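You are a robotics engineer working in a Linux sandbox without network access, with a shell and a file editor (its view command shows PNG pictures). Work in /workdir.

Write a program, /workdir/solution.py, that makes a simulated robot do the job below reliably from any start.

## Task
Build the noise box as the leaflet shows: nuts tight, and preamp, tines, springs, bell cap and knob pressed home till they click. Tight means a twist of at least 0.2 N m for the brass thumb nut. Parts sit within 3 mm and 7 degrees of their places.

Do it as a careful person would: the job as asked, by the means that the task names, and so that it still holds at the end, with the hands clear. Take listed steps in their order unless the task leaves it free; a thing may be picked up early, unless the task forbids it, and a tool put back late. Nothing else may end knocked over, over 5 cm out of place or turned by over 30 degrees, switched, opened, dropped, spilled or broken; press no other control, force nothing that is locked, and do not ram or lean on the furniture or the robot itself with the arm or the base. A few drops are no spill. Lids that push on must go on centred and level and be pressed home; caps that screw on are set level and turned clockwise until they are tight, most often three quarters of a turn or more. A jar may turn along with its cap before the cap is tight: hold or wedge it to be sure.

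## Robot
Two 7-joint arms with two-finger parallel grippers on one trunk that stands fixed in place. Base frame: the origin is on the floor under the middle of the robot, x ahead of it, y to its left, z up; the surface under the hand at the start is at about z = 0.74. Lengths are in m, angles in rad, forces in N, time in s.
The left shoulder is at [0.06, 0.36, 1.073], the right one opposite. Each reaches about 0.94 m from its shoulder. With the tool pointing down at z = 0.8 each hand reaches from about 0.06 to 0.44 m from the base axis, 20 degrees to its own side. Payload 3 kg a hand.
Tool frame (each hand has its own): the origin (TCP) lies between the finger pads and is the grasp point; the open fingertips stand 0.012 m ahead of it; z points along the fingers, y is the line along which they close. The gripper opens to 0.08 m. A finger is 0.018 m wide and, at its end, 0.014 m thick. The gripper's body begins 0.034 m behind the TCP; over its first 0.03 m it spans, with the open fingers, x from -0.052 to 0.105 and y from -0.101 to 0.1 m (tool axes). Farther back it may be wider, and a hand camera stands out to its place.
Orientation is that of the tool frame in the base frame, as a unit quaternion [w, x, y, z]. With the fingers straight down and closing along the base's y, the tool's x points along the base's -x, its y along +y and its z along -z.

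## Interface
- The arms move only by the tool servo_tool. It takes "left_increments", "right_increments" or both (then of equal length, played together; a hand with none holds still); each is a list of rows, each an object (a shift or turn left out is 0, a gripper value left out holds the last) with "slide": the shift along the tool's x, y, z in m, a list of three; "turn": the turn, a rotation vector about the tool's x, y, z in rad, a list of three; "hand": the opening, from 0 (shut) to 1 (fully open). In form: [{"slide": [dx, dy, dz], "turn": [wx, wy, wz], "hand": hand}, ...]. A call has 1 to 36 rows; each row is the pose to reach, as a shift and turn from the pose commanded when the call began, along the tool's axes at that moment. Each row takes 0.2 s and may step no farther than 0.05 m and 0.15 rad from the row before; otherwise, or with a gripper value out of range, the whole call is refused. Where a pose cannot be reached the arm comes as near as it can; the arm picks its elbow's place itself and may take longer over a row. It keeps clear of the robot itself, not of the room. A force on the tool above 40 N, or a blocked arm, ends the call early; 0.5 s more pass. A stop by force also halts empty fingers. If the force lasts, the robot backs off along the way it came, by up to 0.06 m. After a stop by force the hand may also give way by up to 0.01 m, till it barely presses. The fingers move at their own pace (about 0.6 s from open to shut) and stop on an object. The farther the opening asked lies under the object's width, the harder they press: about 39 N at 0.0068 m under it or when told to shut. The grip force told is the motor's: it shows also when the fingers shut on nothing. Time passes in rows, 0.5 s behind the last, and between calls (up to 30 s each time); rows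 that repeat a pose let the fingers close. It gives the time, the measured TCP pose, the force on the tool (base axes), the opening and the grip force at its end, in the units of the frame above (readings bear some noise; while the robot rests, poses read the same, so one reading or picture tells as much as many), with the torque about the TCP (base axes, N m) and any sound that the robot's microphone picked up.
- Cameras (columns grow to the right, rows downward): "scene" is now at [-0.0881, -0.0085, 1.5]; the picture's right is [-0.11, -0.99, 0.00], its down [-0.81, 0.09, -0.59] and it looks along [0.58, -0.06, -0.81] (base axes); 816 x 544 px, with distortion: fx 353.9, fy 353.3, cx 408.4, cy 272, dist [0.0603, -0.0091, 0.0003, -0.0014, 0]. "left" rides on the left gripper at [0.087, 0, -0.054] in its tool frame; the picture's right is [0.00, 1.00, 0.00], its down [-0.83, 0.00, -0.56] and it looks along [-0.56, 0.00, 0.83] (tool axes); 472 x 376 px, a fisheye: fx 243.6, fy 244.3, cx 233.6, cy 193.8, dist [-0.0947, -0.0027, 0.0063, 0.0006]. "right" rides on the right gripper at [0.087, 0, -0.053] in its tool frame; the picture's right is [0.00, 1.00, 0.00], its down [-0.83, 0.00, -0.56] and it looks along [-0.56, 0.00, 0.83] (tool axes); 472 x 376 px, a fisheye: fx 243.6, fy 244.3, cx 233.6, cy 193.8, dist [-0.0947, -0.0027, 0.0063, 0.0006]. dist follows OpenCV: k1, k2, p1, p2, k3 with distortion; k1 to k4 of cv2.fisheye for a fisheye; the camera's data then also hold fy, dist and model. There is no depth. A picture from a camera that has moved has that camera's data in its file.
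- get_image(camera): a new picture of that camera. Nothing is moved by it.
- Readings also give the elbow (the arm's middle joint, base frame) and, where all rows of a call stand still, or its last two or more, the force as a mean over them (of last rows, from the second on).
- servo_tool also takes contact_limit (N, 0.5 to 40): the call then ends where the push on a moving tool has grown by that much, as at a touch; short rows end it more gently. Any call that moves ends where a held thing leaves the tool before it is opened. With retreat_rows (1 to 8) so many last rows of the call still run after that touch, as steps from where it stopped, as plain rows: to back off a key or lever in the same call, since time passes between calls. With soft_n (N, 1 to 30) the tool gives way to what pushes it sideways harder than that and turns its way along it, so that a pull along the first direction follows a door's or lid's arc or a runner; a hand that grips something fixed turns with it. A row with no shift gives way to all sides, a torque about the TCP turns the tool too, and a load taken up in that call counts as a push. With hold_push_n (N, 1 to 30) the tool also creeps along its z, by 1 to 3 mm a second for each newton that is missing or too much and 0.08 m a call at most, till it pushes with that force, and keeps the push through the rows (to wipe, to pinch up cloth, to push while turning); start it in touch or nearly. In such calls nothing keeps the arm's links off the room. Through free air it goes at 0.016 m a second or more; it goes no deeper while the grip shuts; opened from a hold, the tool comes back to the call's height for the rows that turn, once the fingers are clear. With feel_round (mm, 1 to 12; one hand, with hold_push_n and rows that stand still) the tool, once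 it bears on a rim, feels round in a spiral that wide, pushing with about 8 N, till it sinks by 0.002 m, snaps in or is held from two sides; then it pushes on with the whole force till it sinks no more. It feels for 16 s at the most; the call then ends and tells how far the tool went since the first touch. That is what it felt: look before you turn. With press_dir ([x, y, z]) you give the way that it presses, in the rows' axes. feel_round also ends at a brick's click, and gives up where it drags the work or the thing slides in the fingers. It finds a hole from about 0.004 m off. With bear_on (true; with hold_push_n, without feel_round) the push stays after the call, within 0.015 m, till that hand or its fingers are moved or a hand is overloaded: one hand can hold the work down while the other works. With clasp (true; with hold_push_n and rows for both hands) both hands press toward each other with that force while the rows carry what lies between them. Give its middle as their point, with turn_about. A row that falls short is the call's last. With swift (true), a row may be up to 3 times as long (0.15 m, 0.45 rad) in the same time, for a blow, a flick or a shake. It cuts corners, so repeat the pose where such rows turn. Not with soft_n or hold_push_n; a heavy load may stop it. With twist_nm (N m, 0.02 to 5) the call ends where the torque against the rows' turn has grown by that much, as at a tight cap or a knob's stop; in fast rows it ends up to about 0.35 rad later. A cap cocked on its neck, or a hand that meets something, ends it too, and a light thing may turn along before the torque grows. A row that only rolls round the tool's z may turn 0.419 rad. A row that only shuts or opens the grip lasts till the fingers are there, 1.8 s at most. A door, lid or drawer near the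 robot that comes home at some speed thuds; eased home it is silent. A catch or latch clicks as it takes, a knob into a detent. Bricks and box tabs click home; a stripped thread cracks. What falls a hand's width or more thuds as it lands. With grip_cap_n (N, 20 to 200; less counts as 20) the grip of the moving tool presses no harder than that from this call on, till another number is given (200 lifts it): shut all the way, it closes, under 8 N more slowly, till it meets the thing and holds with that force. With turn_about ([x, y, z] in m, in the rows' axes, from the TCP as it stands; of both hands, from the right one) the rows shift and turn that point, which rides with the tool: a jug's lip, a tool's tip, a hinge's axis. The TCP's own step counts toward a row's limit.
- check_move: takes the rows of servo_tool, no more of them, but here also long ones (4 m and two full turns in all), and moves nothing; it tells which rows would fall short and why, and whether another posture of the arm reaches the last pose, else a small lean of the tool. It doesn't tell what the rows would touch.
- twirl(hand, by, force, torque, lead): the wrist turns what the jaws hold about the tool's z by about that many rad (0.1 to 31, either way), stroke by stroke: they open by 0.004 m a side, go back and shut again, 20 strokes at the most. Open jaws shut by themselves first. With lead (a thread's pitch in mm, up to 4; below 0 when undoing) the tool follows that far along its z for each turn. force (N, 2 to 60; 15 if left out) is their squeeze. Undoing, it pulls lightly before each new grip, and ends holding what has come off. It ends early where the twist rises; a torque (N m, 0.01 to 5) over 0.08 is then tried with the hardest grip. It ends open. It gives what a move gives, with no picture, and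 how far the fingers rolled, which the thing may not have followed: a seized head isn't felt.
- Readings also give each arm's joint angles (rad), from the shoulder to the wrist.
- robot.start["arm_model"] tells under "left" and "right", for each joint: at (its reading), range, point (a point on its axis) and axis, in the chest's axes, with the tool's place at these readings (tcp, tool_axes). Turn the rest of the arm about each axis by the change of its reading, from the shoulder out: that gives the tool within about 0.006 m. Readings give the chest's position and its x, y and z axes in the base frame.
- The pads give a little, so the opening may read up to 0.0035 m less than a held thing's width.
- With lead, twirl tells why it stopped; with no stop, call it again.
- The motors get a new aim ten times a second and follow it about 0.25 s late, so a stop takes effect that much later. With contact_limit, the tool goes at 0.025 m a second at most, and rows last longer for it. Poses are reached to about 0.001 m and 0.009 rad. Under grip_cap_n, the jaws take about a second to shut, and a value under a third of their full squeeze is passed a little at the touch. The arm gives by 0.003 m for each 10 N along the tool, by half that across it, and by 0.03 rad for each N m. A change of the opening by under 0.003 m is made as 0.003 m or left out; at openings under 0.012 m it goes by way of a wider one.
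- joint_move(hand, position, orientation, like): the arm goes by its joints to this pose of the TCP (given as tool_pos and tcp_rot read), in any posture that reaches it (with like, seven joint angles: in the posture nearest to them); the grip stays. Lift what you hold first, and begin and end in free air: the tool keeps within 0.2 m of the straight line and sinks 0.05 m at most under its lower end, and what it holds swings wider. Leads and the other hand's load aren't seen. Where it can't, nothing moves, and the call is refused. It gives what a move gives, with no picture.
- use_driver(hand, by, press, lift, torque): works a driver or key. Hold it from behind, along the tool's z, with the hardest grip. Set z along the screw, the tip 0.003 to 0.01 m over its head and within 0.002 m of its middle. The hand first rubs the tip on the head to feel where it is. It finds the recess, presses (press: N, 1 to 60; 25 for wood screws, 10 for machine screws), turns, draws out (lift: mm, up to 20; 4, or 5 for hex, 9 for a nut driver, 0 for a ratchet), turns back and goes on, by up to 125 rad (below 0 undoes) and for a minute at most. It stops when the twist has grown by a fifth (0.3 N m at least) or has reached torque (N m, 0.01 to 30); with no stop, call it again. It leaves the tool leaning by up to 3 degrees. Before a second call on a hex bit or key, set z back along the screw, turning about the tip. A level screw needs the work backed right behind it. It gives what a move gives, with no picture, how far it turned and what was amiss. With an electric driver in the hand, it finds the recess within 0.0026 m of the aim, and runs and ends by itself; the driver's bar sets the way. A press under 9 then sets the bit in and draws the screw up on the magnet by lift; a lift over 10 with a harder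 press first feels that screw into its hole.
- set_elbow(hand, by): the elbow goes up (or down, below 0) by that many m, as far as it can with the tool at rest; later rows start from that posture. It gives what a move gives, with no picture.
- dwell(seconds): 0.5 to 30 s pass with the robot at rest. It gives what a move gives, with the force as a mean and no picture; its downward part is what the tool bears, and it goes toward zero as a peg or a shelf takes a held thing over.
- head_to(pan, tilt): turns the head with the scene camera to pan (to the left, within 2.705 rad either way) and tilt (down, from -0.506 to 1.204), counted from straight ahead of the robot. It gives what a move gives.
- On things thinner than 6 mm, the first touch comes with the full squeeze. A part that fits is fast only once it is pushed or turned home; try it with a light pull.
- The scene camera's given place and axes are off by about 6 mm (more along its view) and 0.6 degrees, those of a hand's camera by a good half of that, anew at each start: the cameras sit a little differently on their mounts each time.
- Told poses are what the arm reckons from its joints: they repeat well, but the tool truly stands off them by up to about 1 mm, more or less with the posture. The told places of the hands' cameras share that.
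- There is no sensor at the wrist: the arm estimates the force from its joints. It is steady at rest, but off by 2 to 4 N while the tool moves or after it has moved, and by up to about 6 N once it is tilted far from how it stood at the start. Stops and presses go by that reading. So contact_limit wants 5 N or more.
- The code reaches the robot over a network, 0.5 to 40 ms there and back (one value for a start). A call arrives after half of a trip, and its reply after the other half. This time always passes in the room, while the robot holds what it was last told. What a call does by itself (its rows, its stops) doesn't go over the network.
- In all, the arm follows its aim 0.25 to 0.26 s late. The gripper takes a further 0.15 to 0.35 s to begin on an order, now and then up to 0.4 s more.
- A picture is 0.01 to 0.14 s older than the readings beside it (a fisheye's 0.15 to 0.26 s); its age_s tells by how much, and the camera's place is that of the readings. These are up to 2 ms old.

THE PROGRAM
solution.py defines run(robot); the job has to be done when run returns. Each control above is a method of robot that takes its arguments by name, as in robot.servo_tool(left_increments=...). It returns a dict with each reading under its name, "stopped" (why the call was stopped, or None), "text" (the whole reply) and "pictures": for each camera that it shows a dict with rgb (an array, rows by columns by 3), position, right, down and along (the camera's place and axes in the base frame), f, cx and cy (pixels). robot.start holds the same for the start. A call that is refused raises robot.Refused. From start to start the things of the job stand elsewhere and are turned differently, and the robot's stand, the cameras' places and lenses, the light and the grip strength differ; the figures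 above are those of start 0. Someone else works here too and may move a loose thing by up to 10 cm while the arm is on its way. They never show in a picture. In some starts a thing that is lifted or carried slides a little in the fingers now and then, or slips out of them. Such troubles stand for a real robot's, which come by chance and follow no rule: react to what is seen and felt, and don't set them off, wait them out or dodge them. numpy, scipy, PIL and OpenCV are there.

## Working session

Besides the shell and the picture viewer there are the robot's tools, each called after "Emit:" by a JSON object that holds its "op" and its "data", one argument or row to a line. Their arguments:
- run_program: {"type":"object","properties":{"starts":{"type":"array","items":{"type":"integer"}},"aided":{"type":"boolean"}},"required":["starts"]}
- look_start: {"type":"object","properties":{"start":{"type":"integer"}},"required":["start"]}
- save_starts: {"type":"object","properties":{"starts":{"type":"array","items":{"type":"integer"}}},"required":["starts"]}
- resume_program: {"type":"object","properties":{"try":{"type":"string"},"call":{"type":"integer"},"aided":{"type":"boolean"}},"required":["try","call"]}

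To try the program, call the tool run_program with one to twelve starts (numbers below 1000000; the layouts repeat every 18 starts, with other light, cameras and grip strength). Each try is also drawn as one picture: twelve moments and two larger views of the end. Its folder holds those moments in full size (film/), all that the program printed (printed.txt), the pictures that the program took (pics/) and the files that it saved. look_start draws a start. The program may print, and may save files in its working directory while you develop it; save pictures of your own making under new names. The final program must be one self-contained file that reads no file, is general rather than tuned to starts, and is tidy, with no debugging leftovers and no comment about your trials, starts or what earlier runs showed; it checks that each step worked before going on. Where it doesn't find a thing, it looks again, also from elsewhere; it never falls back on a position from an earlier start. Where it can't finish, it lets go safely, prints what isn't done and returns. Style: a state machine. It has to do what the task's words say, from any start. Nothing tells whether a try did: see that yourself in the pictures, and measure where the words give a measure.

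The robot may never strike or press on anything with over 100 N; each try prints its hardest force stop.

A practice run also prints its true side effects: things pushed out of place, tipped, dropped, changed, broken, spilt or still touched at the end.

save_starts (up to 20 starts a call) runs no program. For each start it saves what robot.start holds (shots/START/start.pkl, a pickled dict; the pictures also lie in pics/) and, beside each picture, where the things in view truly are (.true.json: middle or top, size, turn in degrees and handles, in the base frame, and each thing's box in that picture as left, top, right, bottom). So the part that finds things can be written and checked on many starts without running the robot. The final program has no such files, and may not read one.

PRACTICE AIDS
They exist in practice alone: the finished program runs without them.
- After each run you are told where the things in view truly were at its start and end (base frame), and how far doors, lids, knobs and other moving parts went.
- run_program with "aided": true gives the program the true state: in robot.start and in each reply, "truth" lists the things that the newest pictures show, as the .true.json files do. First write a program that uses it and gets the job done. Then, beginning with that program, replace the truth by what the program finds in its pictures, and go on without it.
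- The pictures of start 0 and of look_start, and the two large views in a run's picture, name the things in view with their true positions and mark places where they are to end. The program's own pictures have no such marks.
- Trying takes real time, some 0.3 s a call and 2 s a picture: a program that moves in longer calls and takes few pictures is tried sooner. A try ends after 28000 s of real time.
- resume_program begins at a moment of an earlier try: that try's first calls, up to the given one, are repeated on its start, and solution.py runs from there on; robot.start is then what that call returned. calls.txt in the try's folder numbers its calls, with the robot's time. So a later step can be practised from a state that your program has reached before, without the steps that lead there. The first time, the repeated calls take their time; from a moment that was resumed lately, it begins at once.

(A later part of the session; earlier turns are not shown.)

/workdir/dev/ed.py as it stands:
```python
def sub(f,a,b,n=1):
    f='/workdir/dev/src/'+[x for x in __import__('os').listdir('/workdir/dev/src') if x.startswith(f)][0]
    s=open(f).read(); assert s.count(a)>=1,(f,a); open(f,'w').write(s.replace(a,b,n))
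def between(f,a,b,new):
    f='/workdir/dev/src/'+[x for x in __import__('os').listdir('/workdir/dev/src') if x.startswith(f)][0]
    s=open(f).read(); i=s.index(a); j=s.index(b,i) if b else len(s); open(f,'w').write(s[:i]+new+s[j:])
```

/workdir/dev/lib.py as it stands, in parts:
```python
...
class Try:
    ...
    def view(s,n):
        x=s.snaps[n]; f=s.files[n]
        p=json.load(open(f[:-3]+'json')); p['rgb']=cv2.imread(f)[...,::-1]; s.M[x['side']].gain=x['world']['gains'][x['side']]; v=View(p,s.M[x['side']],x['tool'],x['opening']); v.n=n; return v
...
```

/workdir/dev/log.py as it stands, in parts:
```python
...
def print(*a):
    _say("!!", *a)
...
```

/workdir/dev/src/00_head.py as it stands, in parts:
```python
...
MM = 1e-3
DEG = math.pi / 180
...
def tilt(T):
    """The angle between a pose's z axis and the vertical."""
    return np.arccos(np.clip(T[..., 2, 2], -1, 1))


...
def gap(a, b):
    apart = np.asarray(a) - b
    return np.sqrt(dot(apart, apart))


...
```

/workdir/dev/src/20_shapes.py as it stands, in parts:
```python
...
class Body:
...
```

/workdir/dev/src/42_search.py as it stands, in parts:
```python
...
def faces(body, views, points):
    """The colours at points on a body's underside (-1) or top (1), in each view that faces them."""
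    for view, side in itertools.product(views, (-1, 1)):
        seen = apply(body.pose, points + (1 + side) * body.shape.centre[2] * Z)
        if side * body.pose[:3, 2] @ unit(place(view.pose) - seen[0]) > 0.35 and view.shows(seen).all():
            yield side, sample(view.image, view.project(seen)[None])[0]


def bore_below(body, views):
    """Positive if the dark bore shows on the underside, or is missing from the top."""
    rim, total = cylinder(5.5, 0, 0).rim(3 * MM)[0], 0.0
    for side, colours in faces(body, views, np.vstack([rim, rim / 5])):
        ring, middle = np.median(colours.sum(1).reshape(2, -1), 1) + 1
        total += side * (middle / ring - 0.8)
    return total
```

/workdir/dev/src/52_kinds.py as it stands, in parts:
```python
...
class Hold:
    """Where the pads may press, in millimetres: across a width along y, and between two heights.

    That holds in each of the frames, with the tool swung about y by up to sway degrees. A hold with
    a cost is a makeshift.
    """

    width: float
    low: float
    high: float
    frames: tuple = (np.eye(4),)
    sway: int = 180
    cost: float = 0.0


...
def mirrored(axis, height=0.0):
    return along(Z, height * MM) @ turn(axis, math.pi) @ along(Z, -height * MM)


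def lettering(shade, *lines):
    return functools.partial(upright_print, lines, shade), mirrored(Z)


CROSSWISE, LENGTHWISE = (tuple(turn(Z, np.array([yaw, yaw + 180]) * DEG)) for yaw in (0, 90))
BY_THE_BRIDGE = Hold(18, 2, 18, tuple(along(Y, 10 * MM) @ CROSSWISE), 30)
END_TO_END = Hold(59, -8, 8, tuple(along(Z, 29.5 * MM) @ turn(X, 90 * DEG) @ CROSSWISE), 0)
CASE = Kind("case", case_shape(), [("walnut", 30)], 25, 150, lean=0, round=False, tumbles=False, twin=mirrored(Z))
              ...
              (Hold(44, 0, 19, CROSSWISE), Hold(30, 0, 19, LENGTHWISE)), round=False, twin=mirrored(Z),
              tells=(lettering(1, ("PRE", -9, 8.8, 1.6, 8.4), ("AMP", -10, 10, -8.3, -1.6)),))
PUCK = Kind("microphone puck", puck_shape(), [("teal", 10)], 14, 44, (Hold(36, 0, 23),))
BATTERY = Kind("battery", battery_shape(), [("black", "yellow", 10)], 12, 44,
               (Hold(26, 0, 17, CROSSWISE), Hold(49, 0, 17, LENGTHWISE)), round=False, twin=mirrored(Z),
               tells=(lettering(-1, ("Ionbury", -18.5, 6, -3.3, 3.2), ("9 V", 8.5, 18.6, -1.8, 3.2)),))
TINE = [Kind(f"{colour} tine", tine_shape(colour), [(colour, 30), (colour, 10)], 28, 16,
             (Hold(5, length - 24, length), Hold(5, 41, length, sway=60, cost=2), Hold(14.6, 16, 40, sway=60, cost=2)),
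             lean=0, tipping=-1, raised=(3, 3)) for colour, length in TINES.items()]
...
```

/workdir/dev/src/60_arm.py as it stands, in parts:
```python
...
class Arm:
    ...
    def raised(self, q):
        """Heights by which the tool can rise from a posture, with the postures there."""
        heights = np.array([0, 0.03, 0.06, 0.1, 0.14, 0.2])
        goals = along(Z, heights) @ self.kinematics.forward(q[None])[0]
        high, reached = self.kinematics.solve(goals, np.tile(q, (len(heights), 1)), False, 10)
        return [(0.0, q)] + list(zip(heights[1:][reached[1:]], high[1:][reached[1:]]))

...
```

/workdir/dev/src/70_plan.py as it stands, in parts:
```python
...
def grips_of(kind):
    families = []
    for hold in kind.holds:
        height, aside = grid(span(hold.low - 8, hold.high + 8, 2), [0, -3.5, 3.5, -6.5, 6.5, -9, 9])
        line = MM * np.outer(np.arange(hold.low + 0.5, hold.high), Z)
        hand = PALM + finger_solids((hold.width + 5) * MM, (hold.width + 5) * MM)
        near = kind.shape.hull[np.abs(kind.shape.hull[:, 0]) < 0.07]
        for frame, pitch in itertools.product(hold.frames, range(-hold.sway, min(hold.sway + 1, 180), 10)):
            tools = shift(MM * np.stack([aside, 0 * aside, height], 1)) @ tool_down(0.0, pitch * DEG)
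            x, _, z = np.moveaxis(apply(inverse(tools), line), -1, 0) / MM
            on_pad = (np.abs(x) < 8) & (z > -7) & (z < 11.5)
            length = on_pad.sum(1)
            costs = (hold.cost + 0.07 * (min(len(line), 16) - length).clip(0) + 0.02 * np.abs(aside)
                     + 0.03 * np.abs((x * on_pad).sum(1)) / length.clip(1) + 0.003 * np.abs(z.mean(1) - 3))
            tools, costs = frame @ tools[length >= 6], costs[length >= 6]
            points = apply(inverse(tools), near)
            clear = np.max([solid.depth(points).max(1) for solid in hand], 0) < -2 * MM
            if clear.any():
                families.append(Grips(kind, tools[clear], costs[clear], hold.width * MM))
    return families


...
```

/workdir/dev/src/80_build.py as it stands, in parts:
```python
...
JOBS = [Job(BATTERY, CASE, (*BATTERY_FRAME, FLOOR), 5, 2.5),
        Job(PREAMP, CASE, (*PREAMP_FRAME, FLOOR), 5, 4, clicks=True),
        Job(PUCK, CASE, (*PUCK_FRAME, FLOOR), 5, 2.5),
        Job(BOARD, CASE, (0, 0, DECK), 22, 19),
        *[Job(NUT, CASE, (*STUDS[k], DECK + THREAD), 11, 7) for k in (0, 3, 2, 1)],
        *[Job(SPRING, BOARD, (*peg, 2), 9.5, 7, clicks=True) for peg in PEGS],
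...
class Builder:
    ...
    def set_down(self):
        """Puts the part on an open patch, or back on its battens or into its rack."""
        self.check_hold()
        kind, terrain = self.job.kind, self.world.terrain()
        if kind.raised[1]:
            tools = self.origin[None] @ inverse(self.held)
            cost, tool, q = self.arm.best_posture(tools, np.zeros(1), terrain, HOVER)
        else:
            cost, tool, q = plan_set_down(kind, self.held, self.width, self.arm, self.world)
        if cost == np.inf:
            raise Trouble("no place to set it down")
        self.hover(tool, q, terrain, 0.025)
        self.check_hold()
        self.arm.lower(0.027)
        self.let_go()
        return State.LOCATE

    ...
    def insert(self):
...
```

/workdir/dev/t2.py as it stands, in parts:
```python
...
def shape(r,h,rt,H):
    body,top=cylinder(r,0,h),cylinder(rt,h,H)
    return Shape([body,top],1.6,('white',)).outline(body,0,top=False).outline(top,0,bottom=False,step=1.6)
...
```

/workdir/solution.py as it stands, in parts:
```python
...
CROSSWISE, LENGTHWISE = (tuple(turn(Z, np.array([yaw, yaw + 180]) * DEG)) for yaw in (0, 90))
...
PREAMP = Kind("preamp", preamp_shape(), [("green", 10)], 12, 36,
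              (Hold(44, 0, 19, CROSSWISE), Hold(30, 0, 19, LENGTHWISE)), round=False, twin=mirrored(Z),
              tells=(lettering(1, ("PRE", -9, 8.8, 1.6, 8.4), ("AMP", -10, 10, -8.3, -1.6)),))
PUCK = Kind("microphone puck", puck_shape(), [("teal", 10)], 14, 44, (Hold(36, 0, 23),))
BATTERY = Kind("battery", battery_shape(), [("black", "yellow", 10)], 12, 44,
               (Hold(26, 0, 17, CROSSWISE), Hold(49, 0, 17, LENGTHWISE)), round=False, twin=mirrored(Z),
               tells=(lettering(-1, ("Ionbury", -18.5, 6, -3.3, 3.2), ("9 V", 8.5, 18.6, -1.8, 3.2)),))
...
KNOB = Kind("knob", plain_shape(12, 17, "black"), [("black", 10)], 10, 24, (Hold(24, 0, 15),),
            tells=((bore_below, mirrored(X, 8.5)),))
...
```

```bash
cd /workdir; python - <<'E'
import sys; sys.path.insert(0,'dev')
from ed import *
sub('52','''    That holds in each of the frames, with the tool swung about y by up to sway degrees. A hold with
    a cost is a makeshift.
''','''    That holds in each of the frames, with the tool swung about y by any of the pitches, in degrees.
    A hold with a cost is a makeshift.
''')
sub('52','    sway: int = 180\n','    pitches: range = range(-180, 180, 10)\n')
sub('52','@ CROSSWISE), 30)','@ CROSSWISE), range(-30, 31, 10))')
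sub('52','@ CROSSWISE), 0)','@ CROSSWISE), range(1))')
sub('52','''(Hold(5, length - 24, length), Hold(5, 41, length, sway=60, cost=2), Hold(14.6, 16, 40, sway=60, cost=2)),''','''(Hold(5, length - 24, length), Hold(5, 44, 64, pitches=range(-50, -37, 2), cost=2),
              Hold(14.6, 16, 40, pitches=range(-130, 131, 10), cost=2)),''')
sub('70','range(-hold.sway, min(hold.sway + 1, 180), 10)','hold.pitches')
sub('70','[0, -3.5, 3.5, -6.5, 6.5, -9, 9])','[0, -3.5, 3.5, -6.5, 6.5, -9, 9, -10.4])')
sub('80','        if kind.raised[1]:\n','        if kind.raised[1] and tilt(self.origin) < 45 * DEG:\n')
# tells
sub('42','def bore_below(','''def pattern_on_top(body, views):
    """Positive if the top shows a pattern of colours, or the underside is plain."""
    hull = body.shape.hull
    points = 0.8 * hull[hull[:, 2] < hull[:, 2].min() + 0.1 * MM]
    return sum(side * (gap(colours.std(0), 0) / gap(colours.mean(0), 0) - 0.07) for side, colours in faces(body, views, points))


def bore_below(''')
sub('52','''              tells=(lettering(1,''','''              tells=((pattern_on_top, mirrored(X, 9.5)), lettering(1,''')
sub('52','''(Hold(36, 0, 23),))''','''(Hold(36, 0, 23),),
            tells=((pattern_on_top, mirrored(X, 12)),))''')
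sub('52','''               tells=(lettering(-1,''','''               tells=((pattern_on_top, mirrored(X, 8.5)),
                      lettering(-1,''')
E
cd dev; export OMP_NUM_THREADS=1 OPENBLAS_NUM_THREADS=1; cat > t5.py <<'E'
from lib import *
import re
for k in (BATTERY,PREAMP,PUCK,KNOB):
  out=[]
  for d in sorted(glob.glob('/workdir/runs/02[4]*')+glob.glob('/workdir/runs/01[78]*')):
    try: t=Try(os.path.basename(d))
    except Exception: continue
    ns=[n for n,x in t.snaps.items() if JOBS[x['job']].kind is k and x['state'] in('LOCATE','PICK') and n in t.files][:3]
    if len(ns)<3: continue
    b=Body(k.shape,t.snaps[ns[2]]['part'],k); hull=k.shape.hull; pts=0.8*hull[hull[:,2]<hull[:,2].min()+1e-4]
    out+=['%.2f'%(gap(c.std(0),0)/gap(c.mean(0),0)) for s,c in faces(b,[t.view(n) for n in ns[:2]],pts)]
  print(k.name,len(pts),*sorted(out))
E
python t5.py > /tmp/o1 & python t_tine.py 2 8; wait; cat /tmp/o1
```

```text
915 orange tine (0.29 0.00) yaw 156 right c10.9 w15 lean 4/90 at [-9.  0. 24.] RELAY 4s | rack c0.1
912 blue tine (0.32 0.06) yaw 67 right c10.9 w15 lean 2/100 at [-9. -0. 22.] RELAY 4s | rack c0.3
905 yellow tine (0.32 -0.01) yaw 38 right c10.2 w5 lean 5/100 at [-10.  -0.  71.] RELAY 3s | rack c0.2
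917 orange tine (0.31 0.06) yaw 186 right c12.1 w15 lean 14/80 at [-10.  -0.  40.] RELAY 2s | rack c0.1
914 green tine (0.36 0.07) yaw 321 right c11.8 w15 lean 16/80 at [-9.  0. 32.] RELAY 3s | rack c0.1
907 green tine (0.17 -0.02) yaw 253 right c12.3 w15 lean 10/100 at [-10.   2.  16.] RELAY 1s | rack c0.1
910 yellow tine (0.37 0.15) yaw 139 right c9.2 w5 lean 16/90 at [-10.  -3.  89.] RELAY 3s | rack c0.1
912 purple tine (0.19 0.01) yaw 65 right c11.4 w15 lean 1/100 at [-9. -0. 30.] RELAY 2s | rack c0.3
battery 140 0.21 0.28 0.34 0.34 0.34 0.35 0.36 0.37 0.38 0.43 0.43 0.43 0.45 0.46 0.46 0.46 0.48 0.48 0.50 0.50 0.51 0.51 0.51 0.52 0.52 0.53 0.53 0.54 0.54 0.54
preamp 146 0.11 0.16 0.17 0.17 0.18 0.19 0.19 0.20 0.21 0.21 0.21 0.22 0.22 0.22 0.22 0.23 0.23 0.24 0.24 0.24 0.24 0.24 0.25 0.25 0.25 0.26 0.26 0.27 0.27 0.27 0.27 0.28 0.28 0.28 0.29 0.29 0.29 0.29 0.30 0.31 0.31 0.31 0.32 0.32 0.33 0.33
microphone puck 88 0.01 0.04 0.05 0.13 0.14 0.14 0.14 0.15 0.15 0.16 0.17 0.18 0.19 0.20 0.21 0.24 0.25 0.25 0.27 0.28 0.28 0.28 0.29 0.30 0.30 0.30 0.30 0.31 0.31 0.31 0.33 0.33 0.34 0.35 0.36 0.36 0.37 0.38 0.38 0.38 0.38 0.38 0.39 0.40 0.42 0.46
knob 48 0.02 0.03 0.04 0.04 0.06 0.06 0.06 0.08 0.09 0.09 0.14 0.19 0.24
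```

```bash
cd /workdir && wc -l dev/src/*.py && ls dev runs | head -100
```

```text
   114 dev/src/00_head.py
    96 dev/src/10_kin.py
   260 dev/src/20_shapes.py
   142 dev/src/30_view.py
    88 dev/src/40_fit.py
    75 dev/src/42_search.py
    91 dev/src/50_terrain.py
    83 dev/src/52_kinds.py
   321 dev/src/55_survey.py
   178 dev/src/60_arm.py
   216 dev/src/70_plan.py
   455 dev/src/80_build.py
  2119 total
dev:
base.py
build.sh
d1.py
ed.py
fake.py
kin.py
lib.py
log.py
meas.py
mkworld.py
mv.py
short.py
show.py
skip.py
src
start0.py
t1.py
t2.py
t3.py
t4.py
t5.py
t_cal.py
t_cal2.py
t_chart.py
t_col.py
t_crop.py
t_dbg.py
t_face.py
t_hand.py
t_hand2.py
t_jm.py
t_jm2.py
t_jm3.py
t_leaf.py
t_loc.py
t_look.py
t_map.py
t_mos.py
t_p2.py
t_p3.py
t_p4.py
t_plan.py
t_res.py
t_route.py
t_show.py
t_spr.py
t_spr2.py
t_surv.py
t_surv2.py
t_surv3.py
t_surv4.py
t_text.py
t_tine.py
t_tine2.py
t_wb.py
t_zoom.py
tools.py
x1.py
x10.py
x11.py
x12.py
x2.py
x3.py
x4.py
x5.py
x6.py
x7.py
x8.py
x9.py

runs:
002_start1
003_start0
004_start0
005_start0
006_start0
007_start0
008_start0
009_start0
010_start0
011_start0
011_start1
011_start2
011_start3
011_start4
011_start5
011_start6
011_start7
012_start0
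013_start108
013_start109
013_start110
013_start111
013_start112
013_start113
013_start114
013_start115
013_start116
014_start117
```

```bash
cd /workdir && cat dev/src/00_head.py dev/src/10_kin.py dev/src/20_shapes.py
```

```text
"""Builds the noise box of the leaflet with two arms and their hand cameras.

Parts are found by colour, measured by fitting their outlines to pictures, and fitted one after
the other by a state machine (Builder). Lengths are in metres, except that shapes are given in
millimetres. Poses are 4 x 4 matrices; most functions take whole stacks of them.
"""
import copy
import functools
import itertools
import math
from dataclasses import dataclass
from enum import Enum, auto

import cv2
import numpy as np
from scipy.spatial.transform import Rotation

MM = 1e-3
DEG = math.pi / 180
X, Y, Z = np.eye(3)
DOWN = np.diag([-1.0, 1.0, -1.0, 1.0])
DICE = np.random.default_rng(0)


class Trouble(Exception):
    """A step did not go as planned."""


# ------------------------------------------------------------------------------------- geometry

def dot(a, b):
    return np.einsum("...k,...k->...", a, b)


def unit(v):
    return v / np.maximum(gap(v, 0), 1e-12)[..., None]


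def rotation(v):
    v = np.asarray(v, float)
    return Rotation.from_rotvec(v.reshape(-1, 3)).as_matrix().reshape(v.shape + (3,))


def rotation_vector(R):
    return Rotation.from_matrix(R).as_rotvec()


def nearest_rotation(M):
    u, _, vt = np.linalg.svd(M)
    return u @ vt


def pose(R, p):
    R, p = np.asarray(R, float), np.asarray(p, float)
    T = np.zeros(np.broadcast_shapes(R.shape[:-2], p.shape[:-1]) + (4, 4))
    T[..., :3, :3], T[..., :3, 3], T[..., 3, 3] = R, p, 1
    return T


def shift(p):
    return pose(np.eye(3), p)


def along(axis, distance):
    return shift(np.multiply.outer(distance, axis))


def turn(axis, angle):
    return pose(rotation(np.multiply.outer(angle, axis)), np.zeros(3))


def displacement(x):
    return pose(rotation(x[..., 3:]), x[..., :3])


def inverse(T):
    return np.linalg.inv(T)


def apply(T, points):
    return points @ T[..., :3, :3].swapaxes(-1, -2) + T[..., None, :3, 3]


def place(T):
    return T[..., :3, 3]


def tilt(T):
    """The angle between a pose's z axis and the vertical."""
    return np.arccos(np.clip(T[..., 2, 2], -1, 1))


def heading(T):
    return np.arctan2(T[..., 1, 0], T[..., 0, 0])


def gap(a, b):
    apart = np.asarray(a) - b
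    return np.sqrt(dot(apart, apart))


def grid(*values):
    """Every combination of the values, as one flat array for each."""
    return [g.ravel() for g in np.meshgrid(*values, indexing="ij")]


def span(low, high, step):
    return np.linspace(low, high, max(2, math.ceil(abs(high - low) / step) + 1))


def tool_down(yaw, pitch=0.0):
    """Fingers down, turned by yaw, and leaning by pitch so that the camera rises."""
    return turn(Z, yaw) @ turn(Y, pitch) @ DOWN


# ----------------------------------------------------------------------------------- kinematics

class Kinematics:
    """Forward and inverse kinematics of one arm, and balls that cover its links."""

    RADII = MM * np.array([95, 80, 75, 110, 80, 72, 72, 72, 75, 80, 85, 65, 60, 45, 45, 35, 35])
    HAND_BALLS = MM * np.array([[0, 0, -205], [0, 0, -120], [0, 70, -65], [0, -70, -65], [88, 0, -62], [0, 0, -10]])

    def __init__(self, start, side):
        model = start["arm_model"][side]
        chest, axes = np.array(start["chest position"]), np.array(start["chest axes"]).T
        self.at = np.array(model["at"])
        self.low, self.high = np.array(model["range"]).T
        self.points = np.array(model["point"]) @ axes.T + chest
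        self.axes = unit(np.array(model["axis"]) @ axes.T)
        self.tool = pose(nearest_rotation(axes @ np.array(model["tool_axes"]).T),
                         axes @ model["tcp"] + chest)
        self.shoulder, self.roll_sense = self.points[1], round(self.axes[6] @ self.tool[:3, 2])
        self.rest = np.array([0.0, 0.2, 0.0, 2.0, 0.0, 0.9, (self.low[6] + self.high[6]) / 2])
        self.skew = np.array([np.cross(np.eye(3), axis) for axis in self.axes])

    def forward(self, q):
        """The tool's pose, with every joint's point and axis."""
        R, t = np.tile(np.eye(3), (len(q), 1, 1)), np.zeros((len(q), 3))
        points, axes = [], []
        for point, axis, K, angle in zip(self.points, self.axes, self.skew, (q - self.at).T):
            points.append(R @ point + t)
            axes.append(R @ axis)
            angle = angle[:, None, None]
            R = R @ (np.eye(3) + np.sin(angle) * K + (1 - np.cos(angle)) * (K @ K))
            t = points[-1] - R @ point
        return pose(R, t) @ self.tool, np.stack(points, 1), np.stack(axes, 1)

    def balls(self, q):
        """Four for the base, two for each of upper arm, elbow and forearm, then wrist and hand."""
        tool, points, axes = self.forward(q)
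        shoulder, upper, elbow, wrist = (points[:, k] for k in (1, 2, 3, 5))
        links = [shoulder - drop * Z for drop in (0.3, 0.2, 0.1, 0.0)]
        links += [(shoulder + upper) / 2, upper, elbow - 0.055 * axes[:, 3], elbow + 0.055 * axes[:, 3],
                  (2 * elbow + wrist) / 3, (elbow + 2 * wrist) / 3, wrist]
        return np.concatenate([np.stack(links, 1), apply(tool, self.HAND_BALLS)], 1)

    def room(self, balls, others):
        """The least gap that the arm leaves to itself and to the other arm's balls."""
        def between(mine, theirs, centres):
            apart = gap(balls[:, mine, None], centres[:, None, theirs])
            return (apart - self.RADII[mine, None] - self.RADII[theirs]).min((1, 2))

        return np.minimum.reduce([between(np.s_[10:], np.s_[:5], balls),
                                  between(np.s_[13:], np.s_[5:10], balls),
                                  between(np.s_[4:], np.s_[:], others)])

    def strain(self, q):
        """How awkward postures are, and the gradient of that."""
        weight = np.array([0.0, 0.0, 0.25, 0.0, 0.1, 0.0, 0.03])
        low = self.low + [0.4, 0.3, 0.4, 1.0, 0.4, 0.4, 0.7]
        high = self.high - [0.4, 0.3, 0.4, 0.35, 0.4, 0.3, 0.7]
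        over = np.maximum(q - high, 0) - np.maximum(low - q, 0)
        steep = np.array([6.0, 8.0, 6.0, 14.0, 6.0, 8.0, 4.0])
        off = q - self.rest
        return (weight * off ** 2 + steep * over ** 2).sum(1), 2 * (weight * off + steep * over)

    def solve(self, goals, q, relax=True, steps=26):
        """Postures near the seeds q for the goals, and whether each reaches its goal."""
        low, high = self.low + [0.1, 0.1, 0.1, 0.55, 0.1, 0.15, 0.2], self.high - [0.1, 0.1, 0.1, 0.2, 0.1, 0.1, 0.2]
        for step in range(steps + 1):
            tool, points, axes = self.forward(q)
            twist = rotation_vector(goals[..., :3, :3] @ tool[:, :3, :3].swapaxes(1, 2))
            error = np.hstack([place(goals) - place(tool), 0.3 * twist])
            if step == steps:
                break
            J = np.concatenate([np.cross(axes, place(tool)[:, None] - points), 0.3 * axes], 2)
            pull = np.zeros_like(q)
            if relax and step < steps - 5:
                pull = np.clip(-0.12 * self.strain(q)[1], -0.2, 0.2)
            error -= np.einsum("njk,nj->nk", J, pull)
            damped = J.swapaxes(1, 2) @ J + 2e-4 * np.eye(6)
            move = pull + (J @ np.linalg.solve(damped, error[..., None]))[..., 0]
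            move /= np.maximum(1, np.abs(move).max(1) / 0.5)[:, None]
            q = np.clip(q + move, low, high)
        return q, np.linalg.norm(error, axis=1) < MM

    def seeds(self, goals, swivel):
        """Rough postures for the goals, with the elbow swung aside by swivel."""
        q = np.tile(self.rest, (len(goals), 1))
        reach = place(goals @ along(Z, -0.2)) - self.shoulder
        q[:, 0] = np.arctan2(reach[:, 1], reach[:, 0]) * np.sign(self.axes[0, 2]) - swivel
        q[:, 1] += 0.5 * abs(swivel)
        q[:, 2] = swivel
        tool, _, axes = self.forward(q)
        have, want = tool[:, :3, 1], goals[:, :3, 1]
        roll = np.arctan2((want * np.cross(axes[:, 6], have)).sum(1), (want * have).sum(1))
        q[:, 6] = np.clip(q[:, 6] + roll, self.low[6], self.high[6])
        return q


# --------------------------------------------------------------------------------------- shapes

COMPASS = np.array([[math.cos(angle), math.sin(angle), rise]
                    for angle in np.arange(0.1, math.tau, math.tau / 16) for rise in (-3, -0.2, 0.2, 3)])


@dataclass
class Solid:
    """An upright box or cylinder in a shape's frame. Its sizes are given in millimetres."""

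    half: tuple
    low: float
    high: float
    at: tuple = (0, 0)
    round: bool = False

    def __post_init__(self):
        self.centre = MM * np.array([*self.at, (self.low + self.high) / 2])
        self.size = MM * np.array([*self.half, (self.high - self.low) / 2])

    def depth(self, points):
        """How deep the points lie inside; negative outside."""
        off = np.abs(points - self.centre)
        if self.round:
            return np.minimum(self.size[0] - np.hypot(off[..., 0], off[..., 1]),
                              self.size[2] - off[..., 2])
        return (self.size - off).min(-1)

    def rim(self, step):
        """Points round the upright faces, and the outward direction at each."""
        if self.round:
            angle = np.linspace(0, math.tau, max(10, round(math.tau * self.size[0] / step)), False)
            out = np.stack([np.cos(angle), np.sin(angle), 0 * angle], 1)
            return self.centre * [1, 1, 0] + self.size[0] * out, out
        points, normals = [], []
        for out in (X, Y, -X, -Y):
            side = np.cross(Z, out)
            length = abs(side @ self.size)
            count = max(3, round(2 * length / step))
            run = np.linspace(-length, length, 2 * count + 1)[1::2]
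            points.append(self.centre * [1, 1, 0] + out * self.size + np.outer(run, side))
            normals.append(np.tile(out, (count, 1)))
        return np.vstack(points), np.vstack(normals)

    def skin(self, step):
        x, y, z = grid(span(-self.size[0], self.size[0], step),
                       span(-self.size[1], self.size[1], step), [-self.size[2], self.size[2]])
        ends = np.stack([x, y, z], 1) + self.centre
        rim = self.rim(step)[0]
        walls = [rim + z * Z for z in span(self.low * MM, self.high * MM, step)]
        return np.vstack([ends[self.depth(ends) > -1e-6]] + walls)


def cylinder(radius, low, high, at=(0, 0)):
    return Solid((radius, radius), low, high, at, True)


class Shape:
    """Solids for clearance and sight, and sample points on the edges that show in pictures."""

    def __init__(self, solids, step, colours=(), coarse=False):
        self.solids, self.step, self.colours = solids, step * MM, colours
        self.hull = np.vstack([solid.skin(4 * MM) for solid in solids])
        self.cloud = self.hull if coarse else np.vstack([solid.skin(1.4 * MM) for solid in solids])
        self.centre = (self.cloud.min(0) + self.cloud.max(0)) / 2
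        self.radius = gap(self.cloud, self.centre).max()
        self.tips = self.hull[np.unique((self.hull @ COMPASS.T).argmax(0))]
        self.sharp, self.limbs = np.zeros((0, 17)), np.zeros((0, 6))

    def add(self, *columns):
        """Edge samples: point, tangent, way out, the two faces that meet, colour and shade."""
        count = len(columns[0])
        block = np.hstack([np.broadcast_to(np.atleast_1d(c), (count, np.atleast_1d(c).shape[-1]))
                           for c in columns])
        self.sharp = np.vstack([self.sharp, block])

    def outline(self, solid, colour=-1, top=True, bottom=True, step=None, chamfer=0.0):
        """Adds the edges and limbs of a solid, which may have a chamfer round its foot."""
        step = step * MM if step else self.step
        rim, out = solid.rim(step)
        for shown, height, face in ((top, solid.high, Z), (bottom, solid.low + chamfer, -Z)):
            if shown:
                self.add(rim + height * MM * Z, np.cross(Z, out), out + face, out, face, colour, 0)
        heights = span(solid.low * MM, solid.high * MM, step / 2)[1:-1:2]
        for height in heights:
            if solid.round:
                limbs = [[*solid.centre[:2], height, solid.size[0], side, colour] for side in (-1, 1)]
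                self.limbs = np.vstack([self.limbs, limbs])
            else:
                out = np.array([X + Y, X - Y, Y - X, -X - Y])
                corners = solid.centre * [1, 1, 0] + out * solid.size + height * Z
                self.add(corners, Z, out, out * X, out * Y, colour, 0)
        return self

    def mark(self, solid, shade=0, face=Z, colour=-1, step=None):
        """Adds the rim of a hole or patch; shade is 1 if it is lighter inside and -1 if darker."""
        rim, out = solid.rim(step * MM if step else self.step)
        self.add(rim + solid.high * MM * Z, np.cross(Z, out), out, face, face, colour, shade)
        return self

    def sketch(self):
        """A copy with only some of the painted edge samples, for quick comparisons."""
        sketch = copy.copy(self)
        sharp, limbs = self.sharp[self.sharp[:, 15] >= 0], self.limbs[self.limbs[:, 5] >= 0]
        stride = 1 + 2 * ((len(sharp) + len(limbs)) // 150)
        sketch.sharp, sketch.limbs = sharp[::stride], limbs[::stride]
        return sketch

    def edges(self, eye):
        """For each eye: points, ways across the edges, which show, and which are outline."""
        point, tangent, out, first, second = (self.sharp[:, k:k + 3] for k in range(0, 15, 3))
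        sight = unit(eye[:, None] - point)
        facing = [dot(sight, face) > 0.03 for face in (first, second)]
        across = unit(np.cross(tangent, sight))
        across *= np.sign(dot(across, out))[..., None]
        centre, radius, side = self.limbs[:, :3], self.limbs[:, 3:4], self.limbs[:, 4:5]
        toward = (eye[:, None] - centre) * [1, 1, 0]
        cosine = np.minimum(radius / (gap(toward, 0)[..., None] + 1e-9), 1)
        toward = unit(toward)
        aside = cosine * toward + side * np.sqrt(1 - cosine ** 2) * np.cross(Z, toward)
        seen = cosine[..., 0] < 0.5
        return (np.concatenate([point + 0 * sight, centre + radius * aside], 1),
                np.concatenate([across, aside], 1),
                np.concatenate([facing[0] | facing[1], seen], 1),
                np.concatenate([(facing[0] ^ facing[1]) | (self.sharp[:, 16] != 0), seen], 1))

    @property
    def paints(self):
        return np.concatenate([self.sharp[:, 15], self.limbs[:, 5]]).astype(int)

    @property
    def shades(self):
        return np.concatenate([self.sharp[:, 16], 0 * self.limbs[:, 5]])

    def depth(self, points):
        return np.max([solid.depth(points) for solid in self.solids], 0)


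@dataclass(eq=False)
class Body:
    shape: Shape
    pose: np.ndarray
    kind: object = None

    @property
    def centre(self):
        return apply(self.pose, self.shape.centre[None])[0]

    @property
    def frame(self):
        return self.pose @ shift(self.shape.centre)


STUDS = [(-103, -53), (-103, 53), (103, -53), (103, 53)]
PEGS = [(-48, 48), (0, 48), (48, 48)]
HOLES = [(-65 + 26 * k, 10) for k in range(6)]
POST, SHAFT = (-42, -38), (48, -40)
PREAMP_FRAME, PUCK_FRAME, BATTERY_FRAME = (-58, 0), (0, 8), (58, 14)
FLOOR, RIM, DECK = 10.0, 40.0, 45.0
TINES = {"red": 115, "orange": 105, "yellow": 95, "green": 85, "blue": 75, "purple": 65}


def case_shape():
    """The case: x to the right, y away from the robot, z up from its underside."""
    outside = Solid((118, 68), 0, RIM)
    frames = [(Solid((18.4, 25.3), FLOOR, 15, PREAMP_FRAME), Solid((15.6, 22.7), FLOOR, 15, PREAMP_FRAME)),
              (cylinder(22.4, FLOOR, 15, PUCK_FRAME), cylinder(18.6, FLOOR, 15, PUCK_FRAME)),
              (Solid((29.1, 16.4), FLOOR, 15, BATTERY_FRAME), Solid((26.1, 13.7), FLOOR, 15, BATTERY_FRAME))]
    pins = [cylinder(2.8, RIM, 62, at) for at in STUDS] + [cylinder(2.9, 46, 56, SHAFT)]
    walls = [Solid((118, 4), 0, RIM, (0, y)) for y in (-64, 64)]
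    walls += [Solid((4, 68), 0, RIM, (x, 0)) for x in (-114, 114)]
    walls += [Solid((7.5, 7.5), 0, RIM, at) for at in STUDS]
    shape = Shape([Solid((118, 68), 0, FLOOR), cylinder(11, FLOOR, 38, SHAFT), cylinder(4.7, 38, 46, SHAFT)]
                  + walls + pins + [outer for outer, _ in frames], 12, ("walnut",))
    shape.outline(outside, 0)
    for outer, inner in frames:
        shape.mark(outer, 1, step=7).mark(inner, -1, step=7)
    for pin in pins:
        shape.outline(pin, bottom=False, step=3)
    return shape


def board_shape():
    """The soundboard in the axes of the case, z up from its top face."""
    plate, bridge = Solid((118, 68), -5, 0), Solid((80, 9), 0, 18, (0, 10))
    post = [cylinder(6, 0, 24, POST), cylinder(2.8, 24, 37, POST)]
    pegs = [cylinder(3, 1.5, 11.5, at) for at in PEGS]
    washers = [cylinder(9.5, 0, 1.5, at) for at in PEGS]
    shape = Shape([plate, bridge] + post + pegs + washers, 12, ("wood", "walnut"))
    shape.outline(plate, 0, bottom=False).outline(bridge, 1, step=9)
    shape.outline(post[0], step=5).outline(post[1], bottom=False, step=4)
    for washer in washers:
        shape.mark(washer, step=5)
    for x, y in HOLES:
        shape.mark(cylinder(2.9, 0, 18, (x, y)), -1).mark(cylinder(4.8, -1, 0, (x, -5.5)))
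    return shape


def nut_shape():
    disc, boss = cylinder(12.3, 4, 14), cylinder(8, 0, 4)
    shape = Shape([disc, boss], 2.5, ("brass",)).outline(disc, 0, chamfer=0.6).outline(boss, top=False, step=3)
    return shape.mark(cylinder(3.1, 0, 14), -1).mark(cylinder(3.1, -1, 0), -1, -Z)


def knob_shape():
    body = cylinder(12, 0, 17)
    return Shape([body], 2.4, ("black",)).outline(body, 0).mark(cylinder(3, -1, 0), -1, -Z)


def cap_shape():
    body, top = cylinder(7.95, 0, 16), cylinder(6.9, 17.3, 17.5)
    shape = Shape([body, top], 1.6, ("white",)).outline(body, 0, top=False).outline(top, 0, bottom=False)
    return shape.mark(cylinder(3.2, -1, 0), -1, -Z)


def bell_shape():
    body = cylinder(23.9, 0, 18)
    return Shape([body], 4, ("copper",)).outline(body, 0).mark(cylinder(3.4, 0, 18), -1, step=1.5)


def puck_shape():
    body = cylinder(17.7, 0, 24)
    shape = Shape([body], 3.5, ("teal",)).outline(body, 0, chamfer=1.0)
    return shape.mark(cylinder(14.8, 0, 24), step=5).mark(cylinder(9.3, 0, 24), 1)


def battery_shape():
    body = Solid((23.8, 13), 0, 17)
    shape = Shape([body], 4, ("black", "yellow")).outline(body, 0, chamfer=0.9)
    return shape.mark(Solid((21.3, 7.3), 0, 17, (-0.7, 0)), 1, colour=1)


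def preamp_shape():
    body = Solid((15, 22), 0, 19)
    return Shape([body], 4, ("green",)).outline(body, 0, chamfer=1.1)


def spring_shape():
    base, coil = cylinder(9.85, 0, 13.5), cylinder(8.4, 13.5, 58.7)
    shape = Shape([base, coil], 2.5, ("black", "steel"))
    return shape.outline(base, 0).outline(coil, 1, bottom=False, step=4)


def tine_shape(colour):
    foot, collar, rod = cylinder(2.3, 0, 15), cylinder(7.3, 15, 40), cylinder(2.3, 40, TINES[colour])
    shape = Shape([foot, collar, rod], 2.5, (colour, "brass")).outline(collar, 0)
    return shape.outline(rod, 1, bottom=False, step=5).outline(foot, top=False, bottom=False, step=4)


def mat_shape():
    body = Solid((400, 160), -9, 0)
    return Shape([body], 25, ("mat",), coarse=True).outline(body, 0, bottom=False)


def leaflet_shape():
    """The sheet, y up along it from its foot and z out of its face, with its darkest drawing."""
    sheet = Solid((212, 152), -3, 0, (0, 152))
    shape = Shape([sheet, Solid((212, 4), 0, 12, (0, 0))], 16, ("paper", "wood"), coarse=True)
    return shape.outline(sheet, 0, bottom=False).mark(Solid((60, 34), -1, 0, (100, 47)), -1, colour=1, step=9)
```

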